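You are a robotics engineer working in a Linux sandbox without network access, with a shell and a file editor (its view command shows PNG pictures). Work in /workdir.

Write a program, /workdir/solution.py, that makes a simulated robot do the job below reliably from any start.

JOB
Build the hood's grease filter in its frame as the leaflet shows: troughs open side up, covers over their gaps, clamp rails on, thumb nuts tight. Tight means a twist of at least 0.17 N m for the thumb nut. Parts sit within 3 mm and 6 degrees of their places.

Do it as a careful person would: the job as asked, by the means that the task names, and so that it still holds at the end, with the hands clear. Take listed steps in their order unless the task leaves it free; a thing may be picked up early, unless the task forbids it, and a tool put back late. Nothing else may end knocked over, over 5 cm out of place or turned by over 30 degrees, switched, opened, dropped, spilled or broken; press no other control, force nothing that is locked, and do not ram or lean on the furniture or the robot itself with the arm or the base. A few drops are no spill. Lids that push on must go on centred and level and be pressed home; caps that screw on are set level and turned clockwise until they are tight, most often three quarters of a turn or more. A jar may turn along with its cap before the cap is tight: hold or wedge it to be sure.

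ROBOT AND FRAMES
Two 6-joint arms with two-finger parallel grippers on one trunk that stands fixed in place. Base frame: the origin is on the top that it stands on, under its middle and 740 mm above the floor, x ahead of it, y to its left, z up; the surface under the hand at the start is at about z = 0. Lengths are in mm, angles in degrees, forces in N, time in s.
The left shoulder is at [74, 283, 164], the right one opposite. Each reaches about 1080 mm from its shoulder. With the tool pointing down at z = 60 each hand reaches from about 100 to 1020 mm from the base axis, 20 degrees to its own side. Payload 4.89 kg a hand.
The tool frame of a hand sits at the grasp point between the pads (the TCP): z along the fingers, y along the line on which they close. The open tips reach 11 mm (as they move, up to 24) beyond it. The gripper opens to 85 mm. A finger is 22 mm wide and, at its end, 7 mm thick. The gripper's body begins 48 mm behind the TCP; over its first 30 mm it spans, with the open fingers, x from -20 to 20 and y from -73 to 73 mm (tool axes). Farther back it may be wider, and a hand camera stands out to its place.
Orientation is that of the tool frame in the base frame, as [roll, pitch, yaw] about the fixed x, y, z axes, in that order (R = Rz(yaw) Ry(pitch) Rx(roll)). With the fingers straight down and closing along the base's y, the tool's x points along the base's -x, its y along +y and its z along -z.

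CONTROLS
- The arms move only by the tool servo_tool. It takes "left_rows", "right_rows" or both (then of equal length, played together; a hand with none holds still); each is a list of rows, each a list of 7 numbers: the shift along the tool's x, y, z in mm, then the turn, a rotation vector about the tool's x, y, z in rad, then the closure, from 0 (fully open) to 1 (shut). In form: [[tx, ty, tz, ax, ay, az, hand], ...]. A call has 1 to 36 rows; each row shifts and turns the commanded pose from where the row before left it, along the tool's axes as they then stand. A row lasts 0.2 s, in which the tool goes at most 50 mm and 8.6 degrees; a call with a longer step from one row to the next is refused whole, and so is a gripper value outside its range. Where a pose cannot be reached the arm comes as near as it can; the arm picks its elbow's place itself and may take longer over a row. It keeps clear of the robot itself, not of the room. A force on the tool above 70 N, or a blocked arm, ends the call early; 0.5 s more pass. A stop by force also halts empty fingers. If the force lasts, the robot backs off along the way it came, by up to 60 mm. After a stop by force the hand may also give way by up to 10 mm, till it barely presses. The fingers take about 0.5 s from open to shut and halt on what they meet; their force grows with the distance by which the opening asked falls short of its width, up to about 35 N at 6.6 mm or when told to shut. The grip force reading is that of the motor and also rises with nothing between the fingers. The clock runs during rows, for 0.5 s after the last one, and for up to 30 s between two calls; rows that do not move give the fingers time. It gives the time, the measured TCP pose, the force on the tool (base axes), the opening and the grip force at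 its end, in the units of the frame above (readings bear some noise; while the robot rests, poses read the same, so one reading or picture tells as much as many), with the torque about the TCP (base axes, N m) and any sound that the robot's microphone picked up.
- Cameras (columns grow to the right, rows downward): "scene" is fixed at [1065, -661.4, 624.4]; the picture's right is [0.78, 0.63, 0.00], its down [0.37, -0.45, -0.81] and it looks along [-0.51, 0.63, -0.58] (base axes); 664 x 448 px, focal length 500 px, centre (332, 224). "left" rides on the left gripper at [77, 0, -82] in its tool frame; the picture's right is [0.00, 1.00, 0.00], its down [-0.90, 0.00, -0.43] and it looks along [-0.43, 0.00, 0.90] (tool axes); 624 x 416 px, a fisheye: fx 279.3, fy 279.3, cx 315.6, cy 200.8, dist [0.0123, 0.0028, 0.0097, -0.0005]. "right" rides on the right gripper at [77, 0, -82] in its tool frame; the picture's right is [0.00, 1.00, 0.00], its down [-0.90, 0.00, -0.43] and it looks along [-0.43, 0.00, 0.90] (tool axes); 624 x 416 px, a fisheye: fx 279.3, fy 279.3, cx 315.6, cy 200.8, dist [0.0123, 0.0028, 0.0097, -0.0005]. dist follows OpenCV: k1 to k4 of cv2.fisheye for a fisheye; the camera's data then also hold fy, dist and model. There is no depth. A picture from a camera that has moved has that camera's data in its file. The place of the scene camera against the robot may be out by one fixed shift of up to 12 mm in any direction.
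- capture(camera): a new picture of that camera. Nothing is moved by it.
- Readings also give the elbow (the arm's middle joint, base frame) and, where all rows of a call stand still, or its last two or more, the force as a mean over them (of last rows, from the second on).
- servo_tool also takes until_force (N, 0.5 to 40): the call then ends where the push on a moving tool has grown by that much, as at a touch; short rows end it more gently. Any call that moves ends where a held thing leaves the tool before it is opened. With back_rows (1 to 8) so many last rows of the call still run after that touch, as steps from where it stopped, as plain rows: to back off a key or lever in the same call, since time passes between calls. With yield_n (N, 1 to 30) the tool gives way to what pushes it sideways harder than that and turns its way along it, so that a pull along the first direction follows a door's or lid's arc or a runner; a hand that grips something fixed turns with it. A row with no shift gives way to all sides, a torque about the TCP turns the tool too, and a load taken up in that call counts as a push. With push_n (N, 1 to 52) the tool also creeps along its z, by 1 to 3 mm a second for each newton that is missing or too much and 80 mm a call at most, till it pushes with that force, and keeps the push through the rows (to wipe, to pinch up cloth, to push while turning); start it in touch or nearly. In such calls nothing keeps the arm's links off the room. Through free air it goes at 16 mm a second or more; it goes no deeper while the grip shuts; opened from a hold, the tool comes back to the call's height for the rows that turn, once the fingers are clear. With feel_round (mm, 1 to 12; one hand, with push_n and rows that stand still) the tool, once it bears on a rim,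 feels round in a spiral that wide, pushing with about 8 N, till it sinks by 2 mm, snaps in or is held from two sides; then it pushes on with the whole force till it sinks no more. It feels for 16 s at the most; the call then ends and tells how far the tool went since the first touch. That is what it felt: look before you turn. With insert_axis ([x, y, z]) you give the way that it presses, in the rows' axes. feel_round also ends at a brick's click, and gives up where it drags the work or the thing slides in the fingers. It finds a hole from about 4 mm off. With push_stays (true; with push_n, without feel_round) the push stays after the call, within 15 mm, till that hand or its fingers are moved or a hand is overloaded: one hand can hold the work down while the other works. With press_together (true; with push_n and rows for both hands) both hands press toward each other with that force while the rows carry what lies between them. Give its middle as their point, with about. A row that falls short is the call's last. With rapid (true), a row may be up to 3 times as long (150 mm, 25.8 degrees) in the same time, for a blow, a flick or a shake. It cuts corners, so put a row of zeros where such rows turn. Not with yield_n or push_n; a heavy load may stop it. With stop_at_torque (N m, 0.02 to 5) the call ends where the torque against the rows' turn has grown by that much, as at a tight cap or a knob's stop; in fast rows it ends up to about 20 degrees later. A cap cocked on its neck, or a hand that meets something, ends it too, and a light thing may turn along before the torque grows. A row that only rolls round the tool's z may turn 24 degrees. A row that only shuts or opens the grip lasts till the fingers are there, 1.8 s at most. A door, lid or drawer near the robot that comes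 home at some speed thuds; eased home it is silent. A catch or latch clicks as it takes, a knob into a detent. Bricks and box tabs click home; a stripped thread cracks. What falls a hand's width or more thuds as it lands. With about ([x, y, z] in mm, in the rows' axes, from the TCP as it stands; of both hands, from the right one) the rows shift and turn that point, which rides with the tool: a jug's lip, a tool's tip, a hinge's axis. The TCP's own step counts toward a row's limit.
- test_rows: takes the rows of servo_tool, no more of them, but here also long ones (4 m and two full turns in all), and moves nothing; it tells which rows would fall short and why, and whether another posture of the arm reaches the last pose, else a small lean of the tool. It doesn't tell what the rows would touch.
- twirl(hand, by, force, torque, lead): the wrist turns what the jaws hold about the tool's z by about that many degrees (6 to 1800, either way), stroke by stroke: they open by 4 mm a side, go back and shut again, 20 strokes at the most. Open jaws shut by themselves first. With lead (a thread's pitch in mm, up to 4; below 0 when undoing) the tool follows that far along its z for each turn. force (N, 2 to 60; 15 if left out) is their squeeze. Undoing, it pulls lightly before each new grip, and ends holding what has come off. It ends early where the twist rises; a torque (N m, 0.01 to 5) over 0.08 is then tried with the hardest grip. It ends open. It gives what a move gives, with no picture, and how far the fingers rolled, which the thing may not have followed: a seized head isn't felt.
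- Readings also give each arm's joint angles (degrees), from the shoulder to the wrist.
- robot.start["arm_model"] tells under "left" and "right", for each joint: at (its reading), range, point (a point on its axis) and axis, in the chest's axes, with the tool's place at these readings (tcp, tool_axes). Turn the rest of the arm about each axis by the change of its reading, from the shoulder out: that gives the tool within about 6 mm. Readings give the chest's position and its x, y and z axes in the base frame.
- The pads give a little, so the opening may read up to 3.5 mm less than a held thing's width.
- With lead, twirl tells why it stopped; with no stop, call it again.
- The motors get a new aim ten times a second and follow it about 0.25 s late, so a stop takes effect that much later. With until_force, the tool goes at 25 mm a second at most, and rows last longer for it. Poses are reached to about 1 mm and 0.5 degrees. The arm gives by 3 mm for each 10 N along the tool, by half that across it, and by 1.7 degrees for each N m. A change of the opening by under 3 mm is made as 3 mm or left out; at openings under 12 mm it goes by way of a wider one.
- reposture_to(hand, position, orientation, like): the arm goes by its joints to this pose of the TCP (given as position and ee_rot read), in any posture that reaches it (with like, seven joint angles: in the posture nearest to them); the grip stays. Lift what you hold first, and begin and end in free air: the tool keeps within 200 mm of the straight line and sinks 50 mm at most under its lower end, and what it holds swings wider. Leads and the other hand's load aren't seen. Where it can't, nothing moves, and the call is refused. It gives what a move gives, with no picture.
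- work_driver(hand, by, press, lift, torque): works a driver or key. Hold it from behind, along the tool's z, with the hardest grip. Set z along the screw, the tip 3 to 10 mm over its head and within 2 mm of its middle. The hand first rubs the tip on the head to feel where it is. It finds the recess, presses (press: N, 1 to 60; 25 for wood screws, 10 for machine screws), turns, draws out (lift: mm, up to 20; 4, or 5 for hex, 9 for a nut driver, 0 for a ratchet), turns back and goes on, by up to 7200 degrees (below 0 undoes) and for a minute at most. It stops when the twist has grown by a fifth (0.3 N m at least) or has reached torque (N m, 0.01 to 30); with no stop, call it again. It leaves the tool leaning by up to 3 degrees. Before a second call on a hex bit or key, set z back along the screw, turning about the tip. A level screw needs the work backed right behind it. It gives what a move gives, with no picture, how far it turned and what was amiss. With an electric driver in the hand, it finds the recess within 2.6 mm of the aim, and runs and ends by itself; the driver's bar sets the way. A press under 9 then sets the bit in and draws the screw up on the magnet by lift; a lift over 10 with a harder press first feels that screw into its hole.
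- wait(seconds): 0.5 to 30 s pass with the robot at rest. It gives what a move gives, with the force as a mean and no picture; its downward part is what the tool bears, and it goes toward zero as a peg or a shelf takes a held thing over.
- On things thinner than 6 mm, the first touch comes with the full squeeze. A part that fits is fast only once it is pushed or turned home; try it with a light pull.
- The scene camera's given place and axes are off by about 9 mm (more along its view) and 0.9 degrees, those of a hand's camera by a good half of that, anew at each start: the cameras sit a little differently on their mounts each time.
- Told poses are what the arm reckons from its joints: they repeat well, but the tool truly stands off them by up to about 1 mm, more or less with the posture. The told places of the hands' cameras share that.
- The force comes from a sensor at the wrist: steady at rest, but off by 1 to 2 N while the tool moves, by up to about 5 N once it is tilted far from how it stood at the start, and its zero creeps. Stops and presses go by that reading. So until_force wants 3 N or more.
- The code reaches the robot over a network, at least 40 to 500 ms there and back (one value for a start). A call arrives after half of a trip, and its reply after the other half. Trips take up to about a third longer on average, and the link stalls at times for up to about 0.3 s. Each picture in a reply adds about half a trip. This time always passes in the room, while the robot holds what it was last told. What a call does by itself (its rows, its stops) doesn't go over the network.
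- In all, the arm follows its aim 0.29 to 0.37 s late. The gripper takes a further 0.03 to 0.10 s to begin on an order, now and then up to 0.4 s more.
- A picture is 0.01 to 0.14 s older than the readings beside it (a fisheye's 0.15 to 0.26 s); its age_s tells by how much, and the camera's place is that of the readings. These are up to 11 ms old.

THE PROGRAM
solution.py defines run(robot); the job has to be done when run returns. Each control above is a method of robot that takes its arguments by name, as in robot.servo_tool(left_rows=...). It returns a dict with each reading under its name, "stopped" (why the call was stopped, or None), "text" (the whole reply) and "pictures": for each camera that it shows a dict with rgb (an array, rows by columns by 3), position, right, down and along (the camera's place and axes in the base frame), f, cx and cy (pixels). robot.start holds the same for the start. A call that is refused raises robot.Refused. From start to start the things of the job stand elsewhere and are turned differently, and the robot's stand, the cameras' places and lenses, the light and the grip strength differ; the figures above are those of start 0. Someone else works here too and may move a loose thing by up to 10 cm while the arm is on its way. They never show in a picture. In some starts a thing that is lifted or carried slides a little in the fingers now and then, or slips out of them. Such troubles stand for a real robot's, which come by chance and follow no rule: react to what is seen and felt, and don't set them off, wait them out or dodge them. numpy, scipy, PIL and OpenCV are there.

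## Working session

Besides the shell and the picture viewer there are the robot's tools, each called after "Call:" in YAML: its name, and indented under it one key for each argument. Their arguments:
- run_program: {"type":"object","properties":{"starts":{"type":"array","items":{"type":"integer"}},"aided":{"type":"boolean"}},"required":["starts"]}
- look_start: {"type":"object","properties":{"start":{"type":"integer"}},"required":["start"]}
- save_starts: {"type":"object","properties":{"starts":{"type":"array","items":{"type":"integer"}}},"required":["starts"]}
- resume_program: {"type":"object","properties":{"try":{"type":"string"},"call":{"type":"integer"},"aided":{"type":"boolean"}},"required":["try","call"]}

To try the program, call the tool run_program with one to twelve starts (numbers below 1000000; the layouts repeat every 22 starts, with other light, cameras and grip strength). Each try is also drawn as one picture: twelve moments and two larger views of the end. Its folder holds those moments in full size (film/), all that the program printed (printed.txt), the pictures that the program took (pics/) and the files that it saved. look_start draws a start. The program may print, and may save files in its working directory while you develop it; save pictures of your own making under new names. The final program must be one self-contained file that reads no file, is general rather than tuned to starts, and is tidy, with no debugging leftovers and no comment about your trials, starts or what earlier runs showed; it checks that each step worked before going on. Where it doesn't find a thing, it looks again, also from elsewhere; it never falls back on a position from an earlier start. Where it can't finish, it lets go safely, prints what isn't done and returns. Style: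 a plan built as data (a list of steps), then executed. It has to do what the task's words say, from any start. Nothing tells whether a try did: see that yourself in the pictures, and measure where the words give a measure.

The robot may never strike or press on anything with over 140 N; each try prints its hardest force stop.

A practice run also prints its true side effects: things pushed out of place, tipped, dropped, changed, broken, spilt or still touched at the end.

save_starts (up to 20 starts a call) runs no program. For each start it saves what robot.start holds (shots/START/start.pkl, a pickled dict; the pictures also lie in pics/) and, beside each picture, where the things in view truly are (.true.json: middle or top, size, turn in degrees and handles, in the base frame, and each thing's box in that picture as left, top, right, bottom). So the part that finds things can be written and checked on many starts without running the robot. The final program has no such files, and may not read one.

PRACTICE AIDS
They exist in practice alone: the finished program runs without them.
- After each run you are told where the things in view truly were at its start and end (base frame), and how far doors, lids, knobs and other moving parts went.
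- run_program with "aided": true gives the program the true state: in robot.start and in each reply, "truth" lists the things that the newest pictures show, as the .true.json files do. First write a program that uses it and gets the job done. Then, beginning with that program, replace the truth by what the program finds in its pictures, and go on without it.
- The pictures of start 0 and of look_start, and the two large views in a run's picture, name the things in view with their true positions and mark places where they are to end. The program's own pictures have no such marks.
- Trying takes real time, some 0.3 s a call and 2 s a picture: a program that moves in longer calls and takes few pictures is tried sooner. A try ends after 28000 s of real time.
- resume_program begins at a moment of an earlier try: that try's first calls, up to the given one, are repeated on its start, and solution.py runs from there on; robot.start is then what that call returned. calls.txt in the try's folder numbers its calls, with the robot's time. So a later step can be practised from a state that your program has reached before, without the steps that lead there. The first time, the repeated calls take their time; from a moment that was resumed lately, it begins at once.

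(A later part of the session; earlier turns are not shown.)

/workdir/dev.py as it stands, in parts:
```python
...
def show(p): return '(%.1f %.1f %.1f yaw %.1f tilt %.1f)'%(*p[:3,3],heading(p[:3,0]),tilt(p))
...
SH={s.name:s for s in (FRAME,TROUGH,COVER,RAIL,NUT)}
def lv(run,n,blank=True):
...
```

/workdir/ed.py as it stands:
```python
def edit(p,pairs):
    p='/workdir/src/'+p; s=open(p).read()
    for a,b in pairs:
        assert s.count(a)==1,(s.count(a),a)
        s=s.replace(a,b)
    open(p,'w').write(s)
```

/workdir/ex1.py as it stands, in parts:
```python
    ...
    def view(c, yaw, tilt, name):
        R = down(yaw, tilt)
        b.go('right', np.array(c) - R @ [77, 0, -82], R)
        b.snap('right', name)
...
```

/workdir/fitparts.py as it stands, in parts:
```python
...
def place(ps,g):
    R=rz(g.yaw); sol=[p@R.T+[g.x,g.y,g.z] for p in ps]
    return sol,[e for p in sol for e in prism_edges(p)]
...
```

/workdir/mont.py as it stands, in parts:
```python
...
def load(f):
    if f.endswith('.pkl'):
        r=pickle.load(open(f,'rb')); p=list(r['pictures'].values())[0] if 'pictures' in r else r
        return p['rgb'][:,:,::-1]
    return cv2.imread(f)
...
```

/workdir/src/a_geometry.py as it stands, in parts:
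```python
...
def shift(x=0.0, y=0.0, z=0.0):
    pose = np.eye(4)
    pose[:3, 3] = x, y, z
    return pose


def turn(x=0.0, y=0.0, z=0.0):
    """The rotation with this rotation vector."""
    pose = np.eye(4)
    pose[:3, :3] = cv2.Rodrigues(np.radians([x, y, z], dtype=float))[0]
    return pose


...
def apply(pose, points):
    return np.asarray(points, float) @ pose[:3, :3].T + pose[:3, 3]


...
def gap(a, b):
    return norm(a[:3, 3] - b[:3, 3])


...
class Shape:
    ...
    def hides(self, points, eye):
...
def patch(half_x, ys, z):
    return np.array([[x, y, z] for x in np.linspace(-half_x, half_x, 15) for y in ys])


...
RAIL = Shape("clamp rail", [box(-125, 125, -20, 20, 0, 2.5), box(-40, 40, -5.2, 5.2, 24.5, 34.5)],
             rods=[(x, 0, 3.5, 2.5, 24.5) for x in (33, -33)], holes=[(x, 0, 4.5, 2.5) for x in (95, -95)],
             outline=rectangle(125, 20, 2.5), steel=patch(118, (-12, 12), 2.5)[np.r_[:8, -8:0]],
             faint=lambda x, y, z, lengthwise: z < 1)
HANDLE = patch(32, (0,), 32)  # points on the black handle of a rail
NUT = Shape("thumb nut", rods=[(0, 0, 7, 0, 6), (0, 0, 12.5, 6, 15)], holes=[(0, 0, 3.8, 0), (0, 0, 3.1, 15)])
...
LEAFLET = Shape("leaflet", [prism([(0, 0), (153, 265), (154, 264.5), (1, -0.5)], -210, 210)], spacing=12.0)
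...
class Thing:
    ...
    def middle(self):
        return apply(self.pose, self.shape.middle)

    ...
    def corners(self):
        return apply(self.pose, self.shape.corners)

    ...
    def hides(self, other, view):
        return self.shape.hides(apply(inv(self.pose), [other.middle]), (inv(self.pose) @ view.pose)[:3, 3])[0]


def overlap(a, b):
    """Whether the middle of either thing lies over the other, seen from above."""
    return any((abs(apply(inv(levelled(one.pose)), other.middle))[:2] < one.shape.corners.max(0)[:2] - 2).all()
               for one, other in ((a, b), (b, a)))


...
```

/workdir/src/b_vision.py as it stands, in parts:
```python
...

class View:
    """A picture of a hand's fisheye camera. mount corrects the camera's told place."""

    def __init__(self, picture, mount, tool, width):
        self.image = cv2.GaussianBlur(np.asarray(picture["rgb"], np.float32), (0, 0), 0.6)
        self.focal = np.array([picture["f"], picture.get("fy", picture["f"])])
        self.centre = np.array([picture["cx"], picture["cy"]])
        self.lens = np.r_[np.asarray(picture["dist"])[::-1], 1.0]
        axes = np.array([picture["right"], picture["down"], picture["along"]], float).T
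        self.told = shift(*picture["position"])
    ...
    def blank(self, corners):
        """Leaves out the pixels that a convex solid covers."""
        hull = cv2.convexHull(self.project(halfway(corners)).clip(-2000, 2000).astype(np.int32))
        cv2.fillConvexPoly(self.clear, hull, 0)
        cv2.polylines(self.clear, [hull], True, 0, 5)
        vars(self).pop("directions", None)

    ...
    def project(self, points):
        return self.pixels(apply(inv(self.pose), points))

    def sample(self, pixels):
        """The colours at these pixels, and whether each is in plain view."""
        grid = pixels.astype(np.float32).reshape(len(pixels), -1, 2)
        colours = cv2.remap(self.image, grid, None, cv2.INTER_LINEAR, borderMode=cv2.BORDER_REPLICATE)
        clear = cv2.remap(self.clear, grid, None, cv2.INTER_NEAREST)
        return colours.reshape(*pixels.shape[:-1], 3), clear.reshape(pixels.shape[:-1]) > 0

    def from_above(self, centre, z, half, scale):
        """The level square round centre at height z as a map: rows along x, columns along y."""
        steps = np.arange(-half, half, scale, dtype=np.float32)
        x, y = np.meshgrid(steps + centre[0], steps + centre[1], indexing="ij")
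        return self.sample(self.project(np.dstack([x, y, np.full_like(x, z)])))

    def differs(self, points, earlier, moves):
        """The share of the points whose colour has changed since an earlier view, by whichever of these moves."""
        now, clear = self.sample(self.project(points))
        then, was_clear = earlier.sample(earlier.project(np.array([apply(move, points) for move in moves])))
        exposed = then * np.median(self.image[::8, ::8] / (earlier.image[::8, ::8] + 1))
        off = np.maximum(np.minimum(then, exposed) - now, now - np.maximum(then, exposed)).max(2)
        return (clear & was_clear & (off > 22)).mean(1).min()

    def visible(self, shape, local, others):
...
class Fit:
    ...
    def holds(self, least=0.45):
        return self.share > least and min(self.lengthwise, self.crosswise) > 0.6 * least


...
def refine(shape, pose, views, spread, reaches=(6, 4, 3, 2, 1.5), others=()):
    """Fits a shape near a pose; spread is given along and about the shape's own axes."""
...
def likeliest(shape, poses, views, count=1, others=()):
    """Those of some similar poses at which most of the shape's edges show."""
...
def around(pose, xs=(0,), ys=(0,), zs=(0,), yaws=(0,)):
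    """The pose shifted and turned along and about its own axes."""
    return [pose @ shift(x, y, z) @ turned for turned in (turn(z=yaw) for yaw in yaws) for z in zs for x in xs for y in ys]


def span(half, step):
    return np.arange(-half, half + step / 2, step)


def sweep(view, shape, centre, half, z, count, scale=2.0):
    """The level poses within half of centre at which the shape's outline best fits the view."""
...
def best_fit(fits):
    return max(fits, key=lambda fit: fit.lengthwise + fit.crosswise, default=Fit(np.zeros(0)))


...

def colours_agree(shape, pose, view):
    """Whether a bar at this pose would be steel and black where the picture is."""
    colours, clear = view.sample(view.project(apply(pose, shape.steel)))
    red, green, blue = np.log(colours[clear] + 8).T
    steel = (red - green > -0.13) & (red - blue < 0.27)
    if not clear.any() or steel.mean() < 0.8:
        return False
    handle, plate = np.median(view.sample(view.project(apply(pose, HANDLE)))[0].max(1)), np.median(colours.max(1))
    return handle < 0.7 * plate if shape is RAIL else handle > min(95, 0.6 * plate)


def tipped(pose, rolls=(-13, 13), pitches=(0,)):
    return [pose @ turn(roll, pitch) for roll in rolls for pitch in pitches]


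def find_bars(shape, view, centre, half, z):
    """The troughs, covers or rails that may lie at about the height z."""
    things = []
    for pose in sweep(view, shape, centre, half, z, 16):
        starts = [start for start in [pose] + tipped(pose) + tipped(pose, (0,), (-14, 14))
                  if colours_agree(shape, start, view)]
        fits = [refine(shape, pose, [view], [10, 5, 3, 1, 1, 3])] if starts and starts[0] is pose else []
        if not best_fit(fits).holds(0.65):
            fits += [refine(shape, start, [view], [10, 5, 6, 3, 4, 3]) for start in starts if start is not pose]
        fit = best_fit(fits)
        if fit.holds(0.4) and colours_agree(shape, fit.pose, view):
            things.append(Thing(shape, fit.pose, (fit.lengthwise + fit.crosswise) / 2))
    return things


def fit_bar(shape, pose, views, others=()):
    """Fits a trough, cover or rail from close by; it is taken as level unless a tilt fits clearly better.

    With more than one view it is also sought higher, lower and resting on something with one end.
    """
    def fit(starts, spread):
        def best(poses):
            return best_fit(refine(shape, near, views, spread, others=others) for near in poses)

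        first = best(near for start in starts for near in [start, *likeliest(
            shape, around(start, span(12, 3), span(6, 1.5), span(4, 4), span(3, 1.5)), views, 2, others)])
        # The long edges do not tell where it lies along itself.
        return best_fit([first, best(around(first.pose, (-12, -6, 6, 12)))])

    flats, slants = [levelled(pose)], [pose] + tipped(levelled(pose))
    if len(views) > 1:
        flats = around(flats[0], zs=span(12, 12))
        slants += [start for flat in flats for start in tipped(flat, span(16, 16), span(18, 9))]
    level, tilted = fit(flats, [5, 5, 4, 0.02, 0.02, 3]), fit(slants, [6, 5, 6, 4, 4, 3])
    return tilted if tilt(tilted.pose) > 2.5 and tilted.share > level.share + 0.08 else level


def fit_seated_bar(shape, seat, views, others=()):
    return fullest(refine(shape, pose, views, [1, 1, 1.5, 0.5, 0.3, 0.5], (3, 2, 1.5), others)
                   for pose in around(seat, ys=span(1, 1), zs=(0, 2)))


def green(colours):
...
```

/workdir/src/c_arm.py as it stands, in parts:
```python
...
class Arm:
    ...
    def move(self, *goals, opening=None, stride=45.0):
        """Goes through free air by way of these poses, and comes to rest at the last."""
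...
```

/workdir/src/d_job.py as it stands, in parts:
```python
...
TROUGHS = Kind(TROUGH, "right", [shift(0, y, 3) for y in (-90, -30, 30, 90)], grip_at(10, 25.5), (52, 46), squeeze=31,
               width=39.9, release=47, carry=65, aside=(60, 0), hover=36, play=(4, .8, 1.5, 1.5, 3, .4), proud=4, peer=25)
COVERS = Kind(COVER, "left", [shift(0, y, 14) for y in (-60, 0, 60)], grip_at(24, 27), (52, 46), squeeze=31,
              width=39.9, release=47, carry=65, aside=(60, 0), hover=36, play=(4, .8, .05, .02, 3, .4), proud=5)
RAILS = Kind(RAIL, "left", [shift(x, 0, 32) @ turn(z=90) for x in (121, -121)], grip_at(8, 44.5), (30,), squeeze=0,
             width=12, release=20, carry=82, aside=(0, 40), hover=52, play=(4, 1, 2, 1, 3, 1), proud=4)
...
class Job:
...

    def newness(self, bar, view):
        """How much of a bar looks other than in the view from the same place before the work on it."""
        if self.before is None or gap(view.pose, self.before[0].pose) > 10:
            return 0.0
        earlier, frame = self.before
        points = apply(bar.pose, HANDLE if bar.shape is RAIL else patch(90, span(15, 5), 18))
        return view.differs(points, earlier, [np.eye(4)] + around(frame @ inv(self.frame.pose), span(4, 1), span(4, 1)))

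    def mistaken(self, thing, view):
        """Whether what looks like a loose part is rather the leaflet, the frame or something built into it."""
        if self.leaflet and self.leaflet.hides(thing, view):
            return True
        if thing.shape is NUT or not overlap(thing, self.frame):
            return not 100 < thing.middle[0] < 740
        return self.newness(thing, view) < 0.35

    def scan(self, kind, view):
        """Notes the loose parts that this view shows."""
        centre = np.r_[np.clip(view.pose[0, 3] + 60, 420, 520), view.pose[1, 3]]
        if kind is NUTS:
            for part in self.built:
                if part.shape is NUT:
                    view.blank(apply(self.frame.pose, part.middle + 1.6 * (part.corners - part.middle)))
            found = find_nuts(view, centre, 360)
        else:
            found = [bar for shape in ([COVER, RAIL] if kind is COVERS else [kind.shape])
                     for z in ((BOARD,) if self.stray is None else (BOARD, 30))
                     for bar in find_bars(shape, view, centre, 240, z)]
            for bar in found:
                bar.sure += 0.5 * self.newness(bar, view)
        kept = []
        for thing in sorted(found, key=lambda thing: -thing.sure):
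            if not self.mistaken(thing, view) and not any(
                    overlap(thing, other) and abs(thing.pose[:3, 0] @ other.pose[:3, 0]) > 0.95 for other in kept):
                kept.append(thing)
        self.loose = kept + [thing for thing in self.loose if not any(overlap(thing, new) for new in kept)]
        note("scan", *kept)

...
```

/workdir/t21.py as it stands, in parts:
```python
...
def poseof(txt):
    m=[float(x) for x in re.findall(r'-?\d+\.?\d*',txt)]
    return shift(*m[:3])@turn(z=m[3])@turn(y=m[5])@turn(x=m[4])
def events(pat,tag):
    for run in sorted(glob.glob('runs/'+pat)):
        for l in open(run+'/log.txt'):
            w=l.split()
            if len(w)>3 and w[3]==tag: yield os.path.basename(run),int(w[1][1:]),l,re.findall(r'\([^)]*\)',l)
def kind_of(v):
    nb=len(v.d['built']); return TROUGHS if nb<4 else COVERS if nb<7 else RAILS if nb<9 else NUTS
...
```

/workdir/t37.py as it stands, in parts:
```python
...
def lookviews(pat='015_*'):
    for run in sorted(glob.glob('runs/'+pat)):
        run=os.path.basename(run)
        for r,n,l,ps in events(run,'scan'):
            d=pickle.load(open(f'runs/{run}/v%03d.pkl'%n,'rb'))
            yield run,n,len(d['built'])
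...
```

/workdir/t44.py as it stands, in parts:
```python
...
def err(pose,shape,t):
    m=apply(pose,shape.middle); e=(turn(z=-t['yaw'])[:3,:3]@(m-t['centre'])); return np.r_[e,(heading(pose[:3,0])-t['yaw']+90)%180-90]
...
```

View /workdir/view/a.png

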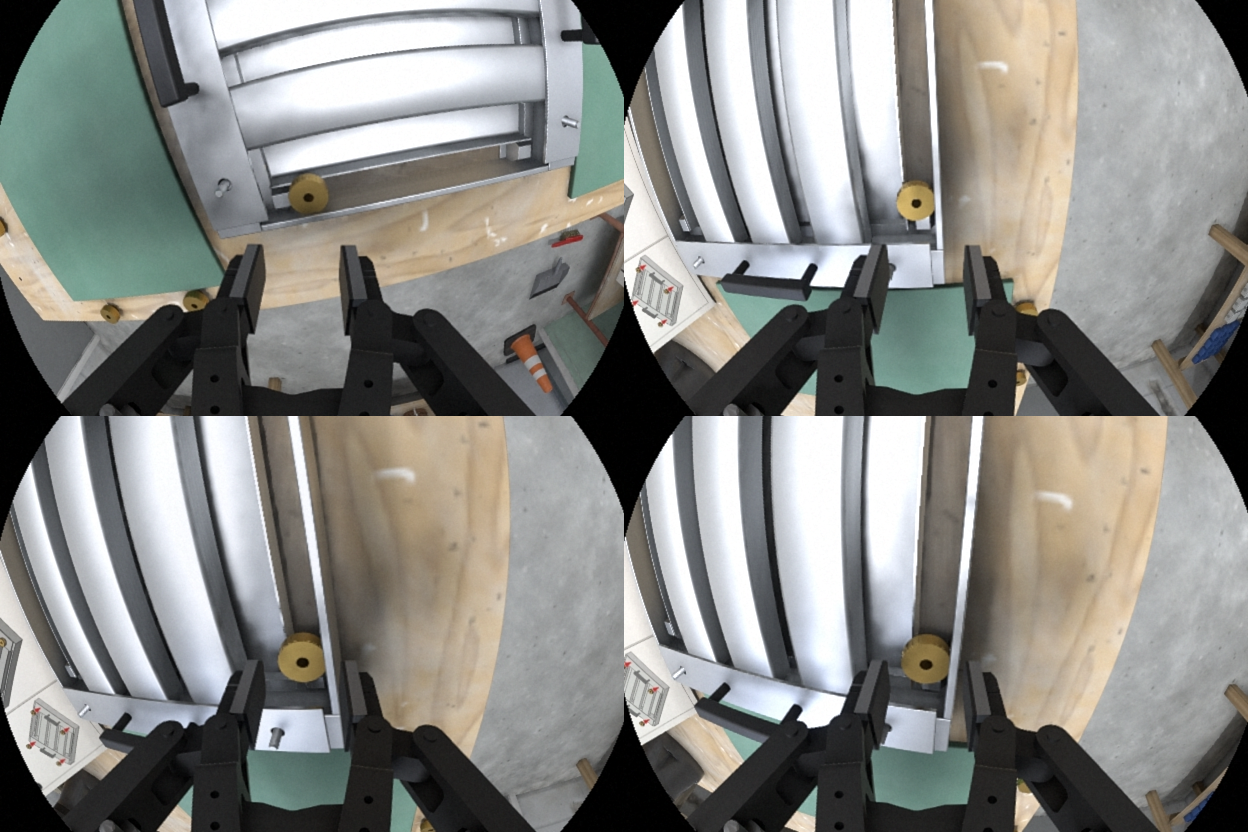

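```bash
cd /workdir && cp -r src src_v4 && cat > e1.py <<'E'
from ed import edit
edit('b_vision.py',[
('''class View:
    """A picture''','''def level_grid(centre, z, half, scale):
    """The points of a level square round centre: rows along x, columns along y."""
    steps = np.arange(-half, half, scale, dtype=np.float32)
    x, y = np.meshgrid(steps + centre[0], steps + centre[1], indexing="ij")
    return np.dstack([x, y, np.full_like(x, z)])


class View:
    """A picture'''),
('''        """The level square round centre at height z as a map: rows along x, columns along y."""
        steps = np.arange(-half, half, scale, dtype=np.float32)
        x, y = np.meshgrid(steps + centre[0], steps + centre[1], indexing="ij")
        return self.sample(self.project(np.dstack([x, y, np.full_like(x, z)])))

    def differs(self, points, earlier, moves):
        """The share of the points whose colour has changed since an earlier view, by whichever of these moves."""
        now, clear = self.sample(self.project(points))
        then, was_clear = earlier.sample(earlier.project(np.array([apply(move, points) for move in moves])))
        exposed = then * np.median(self.image[::8, ::8] / (earlier.image[::8, ::8] + 1))
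        off = np.maximum(np.minimum(then, exposed) - now, now - np.maximum(then, exposed)).max(2)
        return (clear & was_clear & (off > 22)).mean(1).min()
''','''        return self.sample(self.project(level_grid(centre, z, half, scale)))

    def changed(self, grid, earlier, moved):
        """Where a grid has other colours than in an earlier view, both as it lies and after the given move."""
        now, differs = self.sample(self.project(grid))
        gain, cell = np.median(self.image[::8, ::8] / (earlier.image[::8, ::8] + 1)), np.ones((3, 3))
        for points in (grid, apply(moved, grid)):
            then, clear = earlier.sample(earlier.project(points))
            low, high = cv2.erode(then * min(gain, 1), cell), cv2.dilate(then * max(gain, 1), cell)
            differs &= clear & (np.maximum(low - now, now - high).max(2) > 12)
        return differs
'''),
('''def colours_agree(shape, pose, view):
    """Whether a bar at this pose would be steel and black where the picture is."""
    colours, clear = view.sample(view.project(apply(pose, shape.steel)))
    red, green, blue = np.log(colours[clear] + 8).T
    steel = (red - green > -0.13) & (red - blue < 0.27)
    if not clear.any() or steel.mean() < 0.8:
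        return False
''','''def grey(colours):
    red, green, blue = np.moveaxis(np.log(colours + 8), -1, 0)
    return (red - green > -0.13) & (red - blue < 0.27)


def colours_agree(shape, pose, view):
    """Whether a bar at this pose would be steel and black where the picture is."""
    colours, clear = view.sample(view.project(apply(pose, shape.steel)))
    if not clear.any() or grey(colours[clear]).mean() < 0.8:
        return False
'''),
('''    things = []
    for pose in sweep(view, shape, centre, half, z, 16):
        starts = [start for start in [pose] + tipped(pose) + tipped(pose, (0,), (-14, 14))
                  if colours_agree(shape, start, view)]
        fits = [refine(shape, pose, [view], [10, 5, 3, 1, 1, 3])] if starts and starts[0] is pose else []
        if not best_fit(fits).holds(0.65):
            fits += [refine(shape, start, [view], [10, 5, 6, 3, 4, 3]) for start in starts if start is not pose]
        fit = best_fit(fits)
        if fit.holds(0.4) and colours_agree(shape, fit.pose, view):
            things.append(Thing(shape, fit.pose, (fit.lengthwise + fit.crosswise) / 2))
    return things
''','''    things = []
    for pose in sweep(view, shape, centre, half, z, 16):
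        fits = [refine(shape, pose, [view], [10, 5, 3, 1, 1, 3])] if colours_agree(shape, pose, view) else []
        # A rail may lie tipped on its handle, which then shows elsewhere.
        if (fits or shape is RAIL) and not best_fit(fits).holds(0.65):
            fits += [refine(shape, start, [view], [10, 5, 6, 3, 4, 3])
                     for start in tipped(pose) + tipped(pose, (0,), (-14, 14)) if colours_agree(shape, start, view)]
        fit = best_fit(fits)
        if fit.holds(0.4) and colours_agree(shape, fit.pose, view):
            things.append(Thing(shape, fit.pose, (fit.lengthwise + fit.crosswise) / 2))
    return things


def find_fallen_bar(shape, view, earlier, frame, moved, z=38.0, scale=2.0):
    """The pose of a bar that has come to lie on the frame since an earlier view from the same place.

    Among the frame's many edges it is told by the strip of steel that is new in the picture.
    """
    grid = level_grid(frame[:2, 3], z, 300, scale)
    colours, clear = view.sample(view.project(grid))
    new = np.where(grey(colours), view.changed(grid, earlier, moved), -1.0 * clear).astype(np.float32)
    near = (abs(apply(inv(frame), grid))[..., :2] < 190).all(2)
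    half, top = shape.corners.max(0)[:2], shape.outline[0][2]
    share, strip = 0.25, None
    for yaw in range(0, 180, 3):
        kernel = (abs(apply(turn(z=-yaw), level_grid((0, 0), 0, 132, scale)))[..., :2] < half).all(2)
        score = near * cv2.filter2D(new, -1, kernel / kernel.sum(), borderType=cv2.BORDER_CONSTANT)
        if score.max() > share:
            share, strip = score.max(), shift(*grid.reshape(-1, 3)[score.argmax()]) @ turn(z=yaw)
    if strip is None:
        return None
    eye = view.pose[:3, 3]

    def merit(fit):
        points = apply(fit.pose, patch(half[0] - 4, span(15, 5), top))
        points = eye + (points - eye) * (z - eye[2]) / (points[:, 2:] - eye[2])
        cells = ((points - grid[0, 0])[:, :2] / scale).round().astype(int).clip(0, len(new) - 1)
        return (fit.lengthwise + fit.crosswise + colours_agree(shape, fit.pose, view)) / 2 + new[tuple(cells.T)].mean()

    sight, fits = strip[:3, 3] - eye, []
    for rise in span(18, 18):
        level = around(shift(*sight * rise / sight[2]) @ strip, span(36, 4), span(8, 2), yaws=span(4.5, 1.5))
        for pitch in span(12, 12):
            poses = np.array(level) @ turn(y=pitch) @ shift(z=-top)
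            fits += [refine(shape, pose, [view], [6, 4, 6, 3, 4, 2]) for pose in likeliest(shape, poses, [view], 2)]
    return max(fits, key=merit).pose
'''),
])
edit('d_job.py',[
('''    def newness(self, bar, view):
        """How much of a bar looks other than in the view from the same place before the work on it."""
        if self.before is None or gap(view.pose, self.before[0].pose) > 10:
            return 0.0
        earlier, frame = self.before
        points = apply(bar.pose, HANDLE if bar.shape is RAIL else patch(90, span(15, 5), 18))
        return view.differs(points, earlier, [np.eye(4)] + around(frame @ inv(self.frame.pose), span(4, 1), span(4, 1)))

    def mistaken(self, thing, view):
        """Whether what looks like a loose part is rather the leaflet, the frame or something built into it."""
        if self.leaflet and self.leaflet.hides(thing, view):
            return True
        if thing.shape is NUT or not overlap(thing, self.frame):
            return not 100 < thing.middle[0] < 740
        return self.newness(thing, view) < 0.35
''','''    def fallen_bars(self, shape, view):
        """The bar on the frame, if any, that was not there in the view from before the work on it."""
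        if self.before is None or gap(view.pose, self.before[0].pose) > 10:
            return []
        earlier, frame = self.before
        pose = find_fallen_bar(shape, view, earlier, self.frame.pose, frame @ inv(self.frame.pose))
        return [] if pose is None else [Thing(shape, pose, 1.3)]
'''),
('''                     for bar in find_bars(shape, view, centre, 240, z)]
            for bar in found:
                bar.sure += 0.5 * self.newness(bar, view)
        kept = []
        for thing in sorted(found, key=lambda thing: -thing.sure):
            if not self.mistaken(thing, view) and not any(
''','''                     for bar in find_bars(shape, view, centre, 240, z) if not overlap(bar, self.frame)]
            found += self.fallen_bars(kind.shape, view)
        kept = []
        for thing in sorted(found, key=lambda thing: -thing.sure):
            on_leaflet = self.leaflet and self.leaflet.hides(thing, view)
            if 100 < thing.middle[0] < 740 and not on_leaflet and not any(
'''),
])
E
python3 e1.py && cat > t47.py <<'E'
from t37 import *
from t7 import r
from t44 import err
note=lambda *a:None
import dev; dev.note=note
tot=collections.Counter()
for run,n,nb in lookviews(sys.argv[1]):
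    if nb>=9: continue
    v=lv(run,n); k=kind_of(v); j=Job(r); j.frame=v.frame
    if abs(v.d['tool'][1,3]-40)>4 or abs(v.d['tool'][2,3]-345)>4: continue
    first=next((m for m in range(1,n+1) if (lambda d:len(d['built'])==nb and d['side']==v.d['side'] and d['mount'] is not None and norm(d['tool'][:3,3]-v.d['tool'][:3,3])<4)(pickle.load(open(f'runs/{run}/v%03d.pkl'%m,'rb')))),None)
    if not first or first==n: continue
    b=lv(run,first); j.before=(b,b.frame.pose)
    L=j.fallen_bars(k.shape,v)
    name={TROUGHS:'trough',COVERS:'cover',RAILS:'rail'}[k]
    T=[t for t in v.truth if name in t['name'] and 'board' not in t['name'] and (abs(apply(inv(v.frame.pose),t['centre'])[:2])<190).all() and all(norm(np.array(t['centre'])-apply(v.frame.pose@q,SH[a].middle))>7 for a,q in v.d['built'])]
    good=L and [t for t in T if (abs(err(L[0].pose,k.shape,t))<(20,10,25,8)).all()]
    key='hit' if good else 'none' if not L and not T else 'miss' if not L else 'false'
    tot[key]+=1
    if key in('miss','false'): print(key,run[9:],first,n,name,L and show(L[0].pose),[(t['centre'],t['yaw'],t['tilt']) for t in T],'framemove',show(b.frame.pose@inv(v.frame.pose)))
print(tot)
E
time python3 t47.py '017_*'
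```

```text
false 1101 53 69 cover (541.9 146.9 18.7 yaw 95.2 tilt 17.9) [([589.0, 145.0, 23.0], 108.0, 0), ([502.0, 157.0, 31.0], 104.0, 8)] framemove (-0.9 -0.4 -0.4 yaw -0.0 tilt 0.0)
false 1101 53 73 cover (500.2 212.9 43.9 yaw 83.4 tilt 10.9) [([502.0, 157.0, 31.0], 104.0, 8)] framemove (-45.9 44.4 -0.0 yaw -17.3 tilt 0.0)
false 1101 53 77 cover (471.1 243.0 -0.5 yaw 17.4 tilt 2.1) [([502.0, 157.0, 31.0], 104.0, 8)] framemove (-45.4 44.3 0.1 yaw -17.3 tilt 0.0)
false 1101 53 81 cover (474.4 236.2 15.9 yaw 13.6 tilt 9.5) [([502.0, 157.0, 31.0], 104.0, 8)] framemove (-45.9 44.0 -0.1 yaw -17.2 tilt 0.0)
false 1101 53 89 cover (474.7 236.3 15.4 yaw 13.6 tilt 9.4) [([502.0, 157.0, 31.0], 104.0, 8)] framemove (-45.6 44.9 0.1 yaw -17.3 tilt 0.0)
false 1101 53 94 cover (474.7 236.3 15.7 yaw 13.2 tilt 10.1) [([502.0, 157.0, 31.0], 104.0, 8)] framemove (-45.9 45.0 0.1 yaw -17.3 tilt 0.0)
miss 1101 96 101 cover [] [([502.0, 157.0, 31.0], 104.0, 8)] framemove (0.0 0.0 -0.0 yaw -0.0 tilt 0.0)
false 1101 104 115 rail (562.1 343.7 15.2 yaw 83.3 tilt 15.3) [] framemove (-0.4 0.0 -0.5 yaw -0.0 tilt 0.0)
false 1101 104 127 rail (562.3 348.9 14.5 yaw 81.2 tilt 13.5) [] framemove (-0.6 -1.7 -0.3 yaw 0.1 tilt 0.0)
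false 1101 104 140 rail (558.1 350.2 16.4 yaw 83.2 tilt 13.7) [] framemove (-0.5 -2.5 -0.6 yaw 0.2 tilt 0.0)
false 1101 104 145 rail (559.5 350.8 14.5 yaw 82.8 tilt 13.4) [] framemove (-1.4 -0.7 -0.0 yaw 0.1 tilt 0.0)
false 1101 104 158 rail (560.9 339.1 33.8 yaw 80.0 tilt 0.5) [] framemove (-0.5 -2.5 -0.4 yaw 0.2 tilt 0.0)
false 1101 104 163 rail (559.4 349.7 14.9 yaw 82.0 tilt 12.0) [] framemove (-1.2 -1.4 -0.0 yaw 0.1 tilt 0.0)
false 1102 46 50 cover (430.3 235.3 5.5 yaw 47.3 tilt 10.6) [] framemove (0.0 0.0 0.0 yaw 0.0 tilt 0.0)
false 1102 46 55 cover (429.0 227.3 20.2 yaw 47.6 tilt 11.4) [] framemove (0.4 -1.2 0.3 yaw 0.1 tilt 0.0)
false 1102 62 67 cover (491.7 222.9 4.1 yaw 15.9 tilt 3.8) [] framemove (0.0 -0.0 0.0 yaw 0.0 tilt 0.0)
false 1104 32 41 trough (313.0 -71.6 -1.0 yaw 89.1 tilt 0.7) [] framemove (0.8 0.4 0.6 yaw 0.0 tilt 0.0)
false 1107 42 46 cover (391.5 226.7 18.3 yaw 92.3 tilt 10.9) [] framemove (0.0 0.0 0.0 yaw -0.0 tilt 0.0)
miss 1107 58 62 cover [] [([504.0, 169.0, 40.0], 95.0, 3)] framemove (0.0 0.0 0.0 yaw -0.0 tilt 0.0)
miss 1107 58 69 cover [] [([504.0, 169.0, 40.0], 95.0, 3)] framemove (-0.8 0.7 0.2 yaw -0.0 tilt 0.0)
miss 1107 58 73 cover [] [([504.0, 169.0, 40.0], 95.0, 3)] framemove (-0.7 0.3 0.2 yaw 0.0 tilt 0.0)
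false 1107 82 87 cover (510.8 218.8 5.8 yaw 22.7 tilt 2.5) [] framemove (0.0 -0.0 0.0 yaw -0.0 tilt 0.0)
false 1107 94 98 rail (597.2 240.0 34.7 yaw 60.8 tilt 8.8) [] framemove (0.0 0.0 0.0 yaw -0.0 tilt 0.0)
false 1113 65 69 cover (482.1 210.8 42.8 yaw 33.7 tilt 14.0) [] framemove (0.0 0.0 0.0 yaw 0.0 tilt 0.0)
false 1115 23 41 trough (487.5 -185.1 4.1 yaw 76.9 tilt 13.6) [] framemove (-0.7 1.4 -0.3 yaw -0.6 tilt 0.0)
miss 1115 78 83 cover [] [([440.0, 219.0, 40.0], 93.0, 3)] framemove (-0.0 0.0 -0.0 yaw -0.0 tilt 0.0)
miss 1115 78 84 cover [] [([440.0, 219.0, 40.0], 93.0, 3)] framemove (-0.0 0.0 -0.0 yaw -0.0 tilt 0.0)
miss 1115 78 89 cover [] [([440.0, 219.0, 40.0], 93.0, 3)] framemove (-0.4 -0.3 0.4 yaw 0.0 tilt 0.0)
miss 1115 78 92 cover [] [([440.0, 219.0, 40.0], 93.0, 3)] framemove (-0.4 -0.3 0.4 yaw 0.0 tilt 0.0)
miss 1115 78 97 cover [] [([440.0, 219.0, 40.0], 93.0, 3)] framemove (-0.3 -0.2 0.4 yaw 0.0 tilt 0.0)
miss 1115 78 98 cover [] [([440.0, 219.0, 40.0], 93.0, 3)] framemove (-0.3 -0.2 0.4 yaw 0.0 tilt 0.0)
miss 1115 78 103 cover [] [([440.0, 219.0, 40.0], 93.0, 3)] framemove (-0.3 -0.3 0.4 yaw -0.0 tilt 0.0)
miss 1115 78 106 cover [] [([440.0, 219.0, 40.0], 93.0, 3)] framemove (-0.3 -0.3 0.4 yaw -0.0 tilt 0.0)
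miss 1115 78 111 cover [] [([440.0, 219.0, 40.0], 93.0, 3)] framemove (-0.6 -0.1 0.4 yaw -0.0 tilt 0.0)
miss 1115 78 114 cover [] [([440.0, 219.0, 40.0], 93.0, 3)] framemove (-0.6 -0.1 0.4 yaw -0.0 tilt 0.0)
miss 1115 78 119 cover [] [([440.0, 219.0, 40.0], 93.0, 3)] framemove (-0.4 -0.8 0.4 yaw 0.0 tilt 0.0)
miss 1115 78 120 cover [] [([440.0, 219.0, 40.0], 93.0, 3)] framemove (-0.4 -0.8 0.4 yaw 0.0 tilt 0.0)
miss 1115 78 125 cover [] [([440.0, 219.0, 40.0], 93.0, 3)] framemove (-0.5 -0.4 0.4 yaw 0.0 tilt 0.0)
miss 1115 78 128 cover [] [([440.0, 219.0, 40.0], 93.0, 3)] framemove (-0.5 -0.4 0.4 yaw 0.0 tilt 0.0)
miss 1115 78 133 cover [] [([440.0, 219.0, 40.0], 93.0, 3)] framemove (-0.3 -0.3 0.4 yaw 0.0 tilt 0.0)
miss 1115 78 134 cover [] [([440.0, 219.0, 40.0], 93.0, 3)] framemove (-0.3 -0.3 0.4 yaw 0.0 tilt 0.0)
miss 1115 78 139 cover [] [([440.0, 219.0, 40.0], 93.0, 3)] framemove (-0.3 -0.3 0.4 yaw 0.0 tilt 0.0)
miss 1115 78 140 cover [] [([440.0, 219.0, 40.0], 93.0, 3)] framemove (-0.3 -0.3 0.4 yaw 0.0 tilt 0.0)
miss 1115 78 145 cover [] [([440.0, 219.0, 40.0], 93.0, 3)] framemove (-0.4 -0.2 0.4 yaw 0.0 tilt 0.0)
false 1117 43 68 cover (476.2 230.2 7.2 yaw 99.9 tilt 3.5) [] framemove (0.2 -6.4 -0.1 yaw 0.8 tilt 0.0)
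false 1117 85 93 cover (448.6 194.8 37.3 yaw 10.1 tilt 11.5) [] framemove (0.9 -0.4 0.2 yaw 0.0 tilt 0.0)
false 1117 110 118 rail (552.7 195.9 22.5 yaw 137.4 tilt 7.7) [] framemove (0.0 0.0 0.0 yaw -0.0 tilt 0.0)
false 1121 38 43 cover (386.6 188.4 20.2 yaw 29.1 tilt 1.4) [] framemove (0.0 0.0 0.0 yaw 0.0 tilt 0.0)
false 1125 27 31 trough (387.6 -160.4 39.0 yaw 146.4 tilt 11.6) [([382.0, -172.0, 32.0], 149.0, 14)] framemove (0.0 0.0 0.0 yaw -0.0 tilt 0.0)
false 1125 69 74 rail (307.4 167.1 34.4 yaw 86.1 tilt 14.6) [] framemove (-0.0 0.0 0.0 yaw -0.0 tilt 0.0)
false 1141 66 93 cover (308.9 94.3 15.4 yaw 87.5 tilt 12.8) [([410.0, 101.0, 41.0], -69.0, 0)] framemove (0.0 -0.3 0.2 yaw 0.1 tilt 0.0)
false 1141 66 97 cover (302.7 101.4 -2.3 yaw 86.9 tilt 12.9) [([410.0, 101.0, 41.0], -69.0, 0)] framemove (0.0 -0.3 0.2 yaw 0.1 tilt 0.0)
false 1141 66 101 cover (302.7 101.0 -2.4 yaw 86.8 tilt 12.9) [([410.0, 101.0, 41.0], -69.0, 0)] framemove (0.2 0.1 0.2 yaw 0.1 tilt 0.0)
false 1141 66 108 cover (305.3 91.6 16.4 yaw 87.1 tilt 11.7) [([410.0, 101.0, 41.0], -69.0, 0)] framemove (0.3 -0.0 0.2 yaw 0.1 tilt 0.0)
false 1141 66 115 cover (284.4 119.7 2.3 yaw 86.4 tilt 12.5) [([410.0, 101.0, 41.0], -69.0, 0)] framemove (0.1 -0.2 0.2 yaw 0.1 tilt 0.0)
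false 1141 66 120 cover (304.9 91.9 -0.0 yaw 85.4 tilt 1.1) [([410.0, 101.0, 41.0], -69.0, 0)] framemove (-0.0 -0.1 0.2 yaw 0.1 tilt 0.0)
false 1141 66 129 cover (302.4 99.2 -1.6 yaw 87.3 tilt 12.9) [([410.0, 101.0, 41.0], -69.0, 0)] framemove (0.4 -0.4 0.2 yaw 0.1 tilt 0.0)
Counter({'hit': 76, 'false': 34, 'miss': 23, 'none': 11})
real	1m25.962s
user	1m24.784s
sys	0m1.669s
```

```bash
cd /workdir && cat > e2.py <<'E'
from ed import edit
edit('d_job.py',[
('''        earlier, frame = self.before
''','''        if self.leaflet:
            view.blank(np.vstack([apply(self.leaflet.pose @ shift(y=y), LEAFLET.corners) for y in (0, -45)]))
        earlier, frame = self.before
'''),
])
E
python3 e2.py
python3 - <<'E'
s=open('/workdir/t47.py').read()
s=s.replace("<190).all()","<240).all()").replace("    L=j.fallen_bars","    lf=[ps for r_,n_,l,ps in events(run,'leaflet') if ps and n_<n]\n    j.leaflet=Thing(LEAFLET,poseof(lf[-1][0])) if lf else None\n    L=j.fallen_bars")
s=s.replace("    key='hit'","    T=T if L else [t for t in T if (abs(apply(inv(v.frame.pose),t['centre'])[:2])<150).all() and all(norm(np.array(t['centre'])-o['centre'])>5 for o in b.truth if 'centre' in o)]\n    key='hit'")
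open('/workdir/t47.py','w').write(s)
E
time python3 t47.py '017_*'
```

```text
false 1101 53 69 cover (541.9 146.9 18.7 yaw 95.2 tilt 17.9) [([589.0, 145.0, 23.0], 108.0, 0), ([502.0, 157.0, 31.0], 104.0, 8)] framemove (-0.9 -0.4 -0.4 yaw -0.0 tilt 0.0)
false 1101 53 73 cover (500.2 212.9 43.9 yaw 83.4 tilt 10.9) [([511.0, 322.0, 46.0], 85.0, 37), ([502.0, 157.0, 31.0], 104.0, 8)] framemove (-45.9 44.4 -0.0 yaw -17.3 tilt 0.0)
false 1101 53 77 cover (471.1 243.0 -0.5 yaw 17.4 tilt 2.1) [([511.0, 322.0, 46.0], 85.0, 37), ([502.0, 157.0, 31.0], 104.0, 8)] framemove (-45.4 44.3 0.1 yaw -17.3 tilt 0.0)
false 1101 53 81 cover (474.4 236.2 15.9 yaw 13.6 tilt 9.5) [([511.0, 322.0, 46.0], 85.0, 37), ([502.0, 157.0, 31.0], 104.0, 8)] framemove (-45.9 44.0 -0.1 yaw -17.2 tilt 0.0)
false 1101 53 89 cover (474.7 236.3 15.4 yaw 13.6 tilt 9.4) [([511.0, 322.0, 46.0], 85.0, 37), ([502.0, 157.0, 31.0], 104.0, 8)] framemove (-45.6 44.9 0.1 yaw -17.3 tilt 0.0)
false 1101 53 94 cover (474.7 236.3 15.7 yaw 13.2 tilt 10.1) [([511.0, 322.0, 46.0], 85.0, 37), ([502.0, 157.0, 31.0], 104.0, 8)] framemove (-45.9 45.0 0.1 yaw -17.3 tilt 0.0)
false 1101 104 115 rail (562.1 343.7 15.2 yaw 83.3 tilt 15.3) [] framemove (-0.4 0.0 -0.5 yaw -0.0 tilt 0.0)
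false 1101 104 127 rail (562.3 348.9 14.5 yaw 81.2 tilt 13.5) [] framemove (-0.6 -1.7 -0.3 yaw 0.1 tilt 0.0)
false 1101 104 140 rail (558.1 350.2 16.4 yaw 83.2 tilt 13.7) [] framemove (-0.5 -2.5 -0.6 yaw 0.2 tilt 0.0)
false 1101 104 145 rail (559.5 350.8 14.5 yaw 82.8 tilt 13.4) [] framemove (-1.4 -0.7 -0.0 yaw 0.1 tilt 0.0)
false 1101 104 158 rail (560.9 339.1 33.8 yaw 80.0 tilt 0.5) [] framemove (-0.5 -2.5 -0.4 yaw 0.2 tilt 0.0)
false 1101 104 163 rail (559.4 349.7 14.9 yaw 82.0 tilt 12.0) [] framemove (-1.2 -1.4 -0.0 yaw 0.1 tilt 0.0)
false 1102 46 50 cover (430.3 235.3 5.5 yaw 47.3 tilt 10.6) [] framemove (0.0 0.0 0.0 yaw 0.0 tilt 0.0)
false 1102 46 55 cover (429.0 227.3 20.2 yaw 47.6 tilt 11.4) [] framemove (0.4 -1.2 0.3 yaw 0.1 tilt 0.0)
false 1107 42 46 cover (391.5 226.7 18.3 yaw 92.3 tilt 10.9) [] framemove (0.0 0.0 0.0 yaw -0.0 tilt 0.0)
false 1113 65 69 cover (482.1 210.8 42.8 yaw 33.7 tilt 14.0) [([494.0, 226.0, 33.0], 34.0, 13)] framemove (0.0 0.0 0.0 yaw 0.0 tilt 0.0)
false 1115 23 41 trough (487.5 -185.1 4.1 yaw 76.9 tilt 13.6) [] framemove (-0.7 1.4 -0.3 yaw -0.6 tilt 0.0)
false 1117 85 93 cover (449.7 194.6 38.0 yaw 9.7 tilt 10.3) [([487.0, 211.0, 18.0], 5.0, 4)] framemove (0.9 -0.4 0.2 yaw 0.0 tilt 0.0)
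false 1121 38 43 cover (385.6 186.4 23.5 yaw 32.9 tilt 11.3) [([434.0, 210.0, 35.0], 29.0, 0)] framemove (0.0 0.0 0.0 yaw 0.0 tilt 0.0)
false 1125 27 31 trough (376.6 -153.6 40.7 yaw 151.8 tilt 2.1) [([382.0, -172.0, 32.0], 149.0, 14)] framemove (0.0 0.0 0.0 yaw -0.0 tilt 0.0)
false 1125 69 74 rail (607.3 215.9 19.6 yaw 79.2 tilt 13.8) [] framemove (-0.0 0.0 0.0 yaw -0.0 tilt 0.0)
Counter({'hit': 88, 'none': 35, 'false': 21})
real	1m22.726s
user	1m22.156s
sys	0m1.350s
```

```bash
cd /workdir && cat > e3.py <<'E'
from ed import edit
edit('b_vision.py',[
('''def find_fallen_bar(shape, view, earlier, frame, moved, z=38.0, scale=2.0):
    """The pose of a bar that has come to lie on the frame since an earlier view from the same place.
''','''def find_fallen_bar(shape, view, centre, earlier, moved, z=38.0, scale=2.0):
    """The pose of a bar that has come to lie near centre since an earlier view from the same place.
'''),
('level_grid(frame[:2, 3], z, 300, scale)','level_grid(centre, z, 300, scale)'),
('''    near = (abs(apply(inv(frame), grid))[..., :2] < 190).all(2)
''','''    near = 1 - norm(grid[..., :2] - centre, axis=2) / 800
'''),
('share, strip = 0.25, None','share, strip = 0.22, None'),
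])
edit('d_job.py',[
('''        pose = find_fallen_bar(shape, view, earlier, self.frame.pose, frame @ inv(self.frame.pose))
        return [] if pose is None else [Thing(shape, pose, 1.3)]
''','''        pose = find_fallen_bar(shape, view, self.frame.pose[:2, 3], earlier, frame @ inv(self.frame.pose))
        return [] if pose is None else [Thing(shape, pose, 1.3 if overlap(Thing(shape, pose), self.frame) else 0.6)]
'''),
('"""The bar on the frame, if any, that was not there in the view from before the work on it."""','"""The bar on or by the frame, if any, that was not there in the view from before the work on it."""'),
])
E
python3 e3.py; sed -i 's/<240).all()/<330).all()/' t47.py; time python3 t47.py '017_*'
```

```text
false 1101 53 69 cover (620.1 73.6 2.5 yaw 160.5 tilt 12.7) [([511.0, 322.0, 46.0], 85.0, 37), ([589.0, 145.0, 23.0], 108.0, 0), ([502.0, 157.0, 31.0], 104.0, 8)] framemove (-0.9 -0.4 -0.4 yaw -0.0 tilt 0.0)
false 1101 53 73 cover (474.3 236.6 15.2 yaw 13.8 tilt 9.1) [([511.0, 322.0, 46.0], 85.0, 37), ([502.0, 157.0, 31.0], 104.0, 8)] framemove (-45.9 44.4 -0.0 yaw -17.3 tilt 0.0)
false 1101 53 77 cover (471.1 243.0 -0.5 yaw 17.4 tilt 2.1) [([511.0, 322.0, 46.0], 85.0, 37), ([502.0, 157.0, 31.0], 104.0, 8)] framemove (-45.4 44.3 0.1 yaw -17.3 tilt 0.0)
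false 1101 53 81 cover (474.4 236.1 15.8 yaw 13.1 tilt 10.3) [([511.0, 322.0, 46.0], 85.0, 37), ([502.0, 157.0, 31.0], 104.0, 8)] framemove (-45.9 44.0 -0.1 yaw -17.2 tilt 0.0)
false 1101 53 89 cover (474.7 236.3 15.4 yaw 13.6 tilt 9.4) [([511.0, 322.0, 46.0], 85.0, 37), ([502.0, 157.0, 31.0], 104.0, 8)] framemove (-45.6 44.9 0.1 yaw -17.3 tilt 0.0)
false 1101 53 94 cover (474.7 236.3 15.7 yaw 13.2 tilt 10.1) [([511.0, 322.0, 46.0], 85.0, 37), ([502.0, 157.0, 31.0], 104.0, 8)] framemove (-45.9 45.0 0.1 yaw -17.3 tilt 0.0)
false 1101 104 115 rail (553.2 321.7 35.0 yaw 83.7 tilt 14.1) [([609.0, 417.0, 33.0], -71.0, 27), ([512.0, 430.0, 26.0], 96.0, 0)] framemove (-0.4 0.0 -0.5 yaw -0.0 tilt 0.0)
false 1101 104 127 rail (561.1 346.8 17.0 yaw 81.1 tilt 13.7) [([606.0, 418.0, 26.0], -70.0, 0), ([510.0, 426.0, 45.0], 97.0, 9)] framemove (-0.6 -1.7 -0.3 yaw 0.1 tilt 0.0)
false 1101 104 140 rail (557.7 349.3 17.4 yaw 83.1 tilt 13.8) [([606.0, 418.0, 26.0], -70.0, 0), ([511.0, 426.0, 45.0], 97.0, 9)] framemove (-0.5 -2.5 -0.6 yaw 0.2 tilt 0.0)
false 1101 104 145 rail (558.9 349.9 15.6 yaw 82.7 tilt 13.5) [([606.0, 418.0, 26.0], -70.0, 0), ([511.0, 426.0, 45.0], 97.0, 9)] framemove (-1.4 -0.7 -0.0 yaw 0.1 tilt 0.0)
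false 1101 104 158 rail (558.7 352.8 16.6 yaw 81.3 tilt 13.4) [([606.0, 418.0, 26.0], -70.0, 0), ([510.0, 427.0, 45.0], 96.0, 10)] framemove (-0.5 -2.5 -0.4 yaw 0.2 tilt 0.0)
false 1101 104 163 rail (559.3 349.3 15.2 yaw 82.0 tilt 12.0) [([606.0, 418.0, 26.0], -70.0, 0), ([510.0, 427.0, 45.0], 96.0, 10)] framemove (-1.2 -1.4 -0.0 yaw 0.1 tilt 0.0)
false 1107 42 46 cover (390.7 245.3 36.8 yaw 92.1 tilt 11.1) [([507.0, 315.0, 17.0], 92.0, 0), ([441.0, 313.0, 17.0], 92.0, 0), ([389.0, 285.0, 17.0], 92.0, 0)] framemove (0.0 0.0 0.0 yaw -0.0 tilt 0.0)
false 1115 8 17 trough (504.2 -82.1 4.1 yaw 88.5 tilt 11.2) [([571.0, -245.0, 17.0], 90.0, 0), ([505.0, -245.0, 17.0], 90.0, 0), ([498.0, -122.0, 40.0], 93.0, 3), ([373.0, -245.0, 17.0], 90.0, 0)] framemove (-0.2 0.5 0.0 yaw -0.0 tilt 0.0)
false 1125 27 31 trough (376.6 -153.6 40.7 yaw 151.8 tilt 2.1) [([382.0, -172.0, 32.0], 149.0, 14)] framemove (0.0 0.0 0.0 yaw -0.0 tilt 0.0)
Counter({'hit': 96, 'none': 33, 'false': 15})
real	1m21.333s
user	1m20.933s
sys	0m1.387s
```

```bash
cd /workdir && cat > e4.py <<'E'
from ed import edit
edit('b_vision.py',[
('''        score = near * cv2.filter2D(new, -1, kernel / kernel.sum(), borderType=cv2.BORDER_CONSTANT)
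''','''        score = cv2.filter2D(new, -1, kernel / kernel.sum(), borderType=cv2.BORDER_CONSTANT)
        score = near * score * (score == cv2.dilate(score, np.ones((41, 41))))
'''),
])
E
python3 e4.py; time python3 t47.py '017_*' | grep -v "false 1101"; time python3 t40.py '015_*' | tail -30
```

```text
false 1107 42 46 cover (391.1 246.0 5.8 yaw 92.0 tilt 9.7) [([507.0, 315.0, 17.0], 92.0, 0), ([441.0, 313.0, 17.0], 92.0, 0), ([389.0, 285.0, 17.0], 92.0, 0)] framemove (0.0 0.0 0.0 yaw -0.0 tilt 0.0)
false 1115 8 17 trough (503.3 -64.6 3.5 yaw 92.7 tilt 12.9) [([571.0, -245.0, 17.0], 90.0, 0), ([505.0, -245.0, 17.0], 90.0, 0), ([498.0, -122.0, 40.0], 93.0, 3), ([373.0, -245.0, 17.0], 90.0, 0)] framemove (-0.2 0.5 0.0 yaw -0.0 tilt 0.0)
false 1125 27 31 trough (376.6 -153.6 40.7 yaw 151.8 tilt 2.1) [([382.0, -172.0, 32.0], 149.0, 14)] framemove (0.0 0.0 0.0 yaw -0.0 tilt 0.0)
Counter({'hit': 96, 'none': 33, 'false': 15})
real	1m24.519s
user	1m24.160s
sys	0m1.324s
Traceback (most recent call last):
  File "/workdir/t40.py", line 19, in <module>
    if len(L)>len(good) or (miss and abs(v.d['tool'][1,3])>100) or any(b.sure<.72 for b in good): print(run[9:],n,name,v.d['tool'][:3,3].round(),['%.2f'%b.sure for b in good],'FALSE',[(b.middle.round().tolist(),round(b.sure,2),round(j.newness(b,v),2)) for b in L if b not in good],'miss',miss)
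                                                                                                                                                                                                                                         ^^^^^^^^^
AttributeError: 'Job' object has no attribute 'newness'

real	0m2.139s
user	0m2.229s
sys	0m0.073s
```

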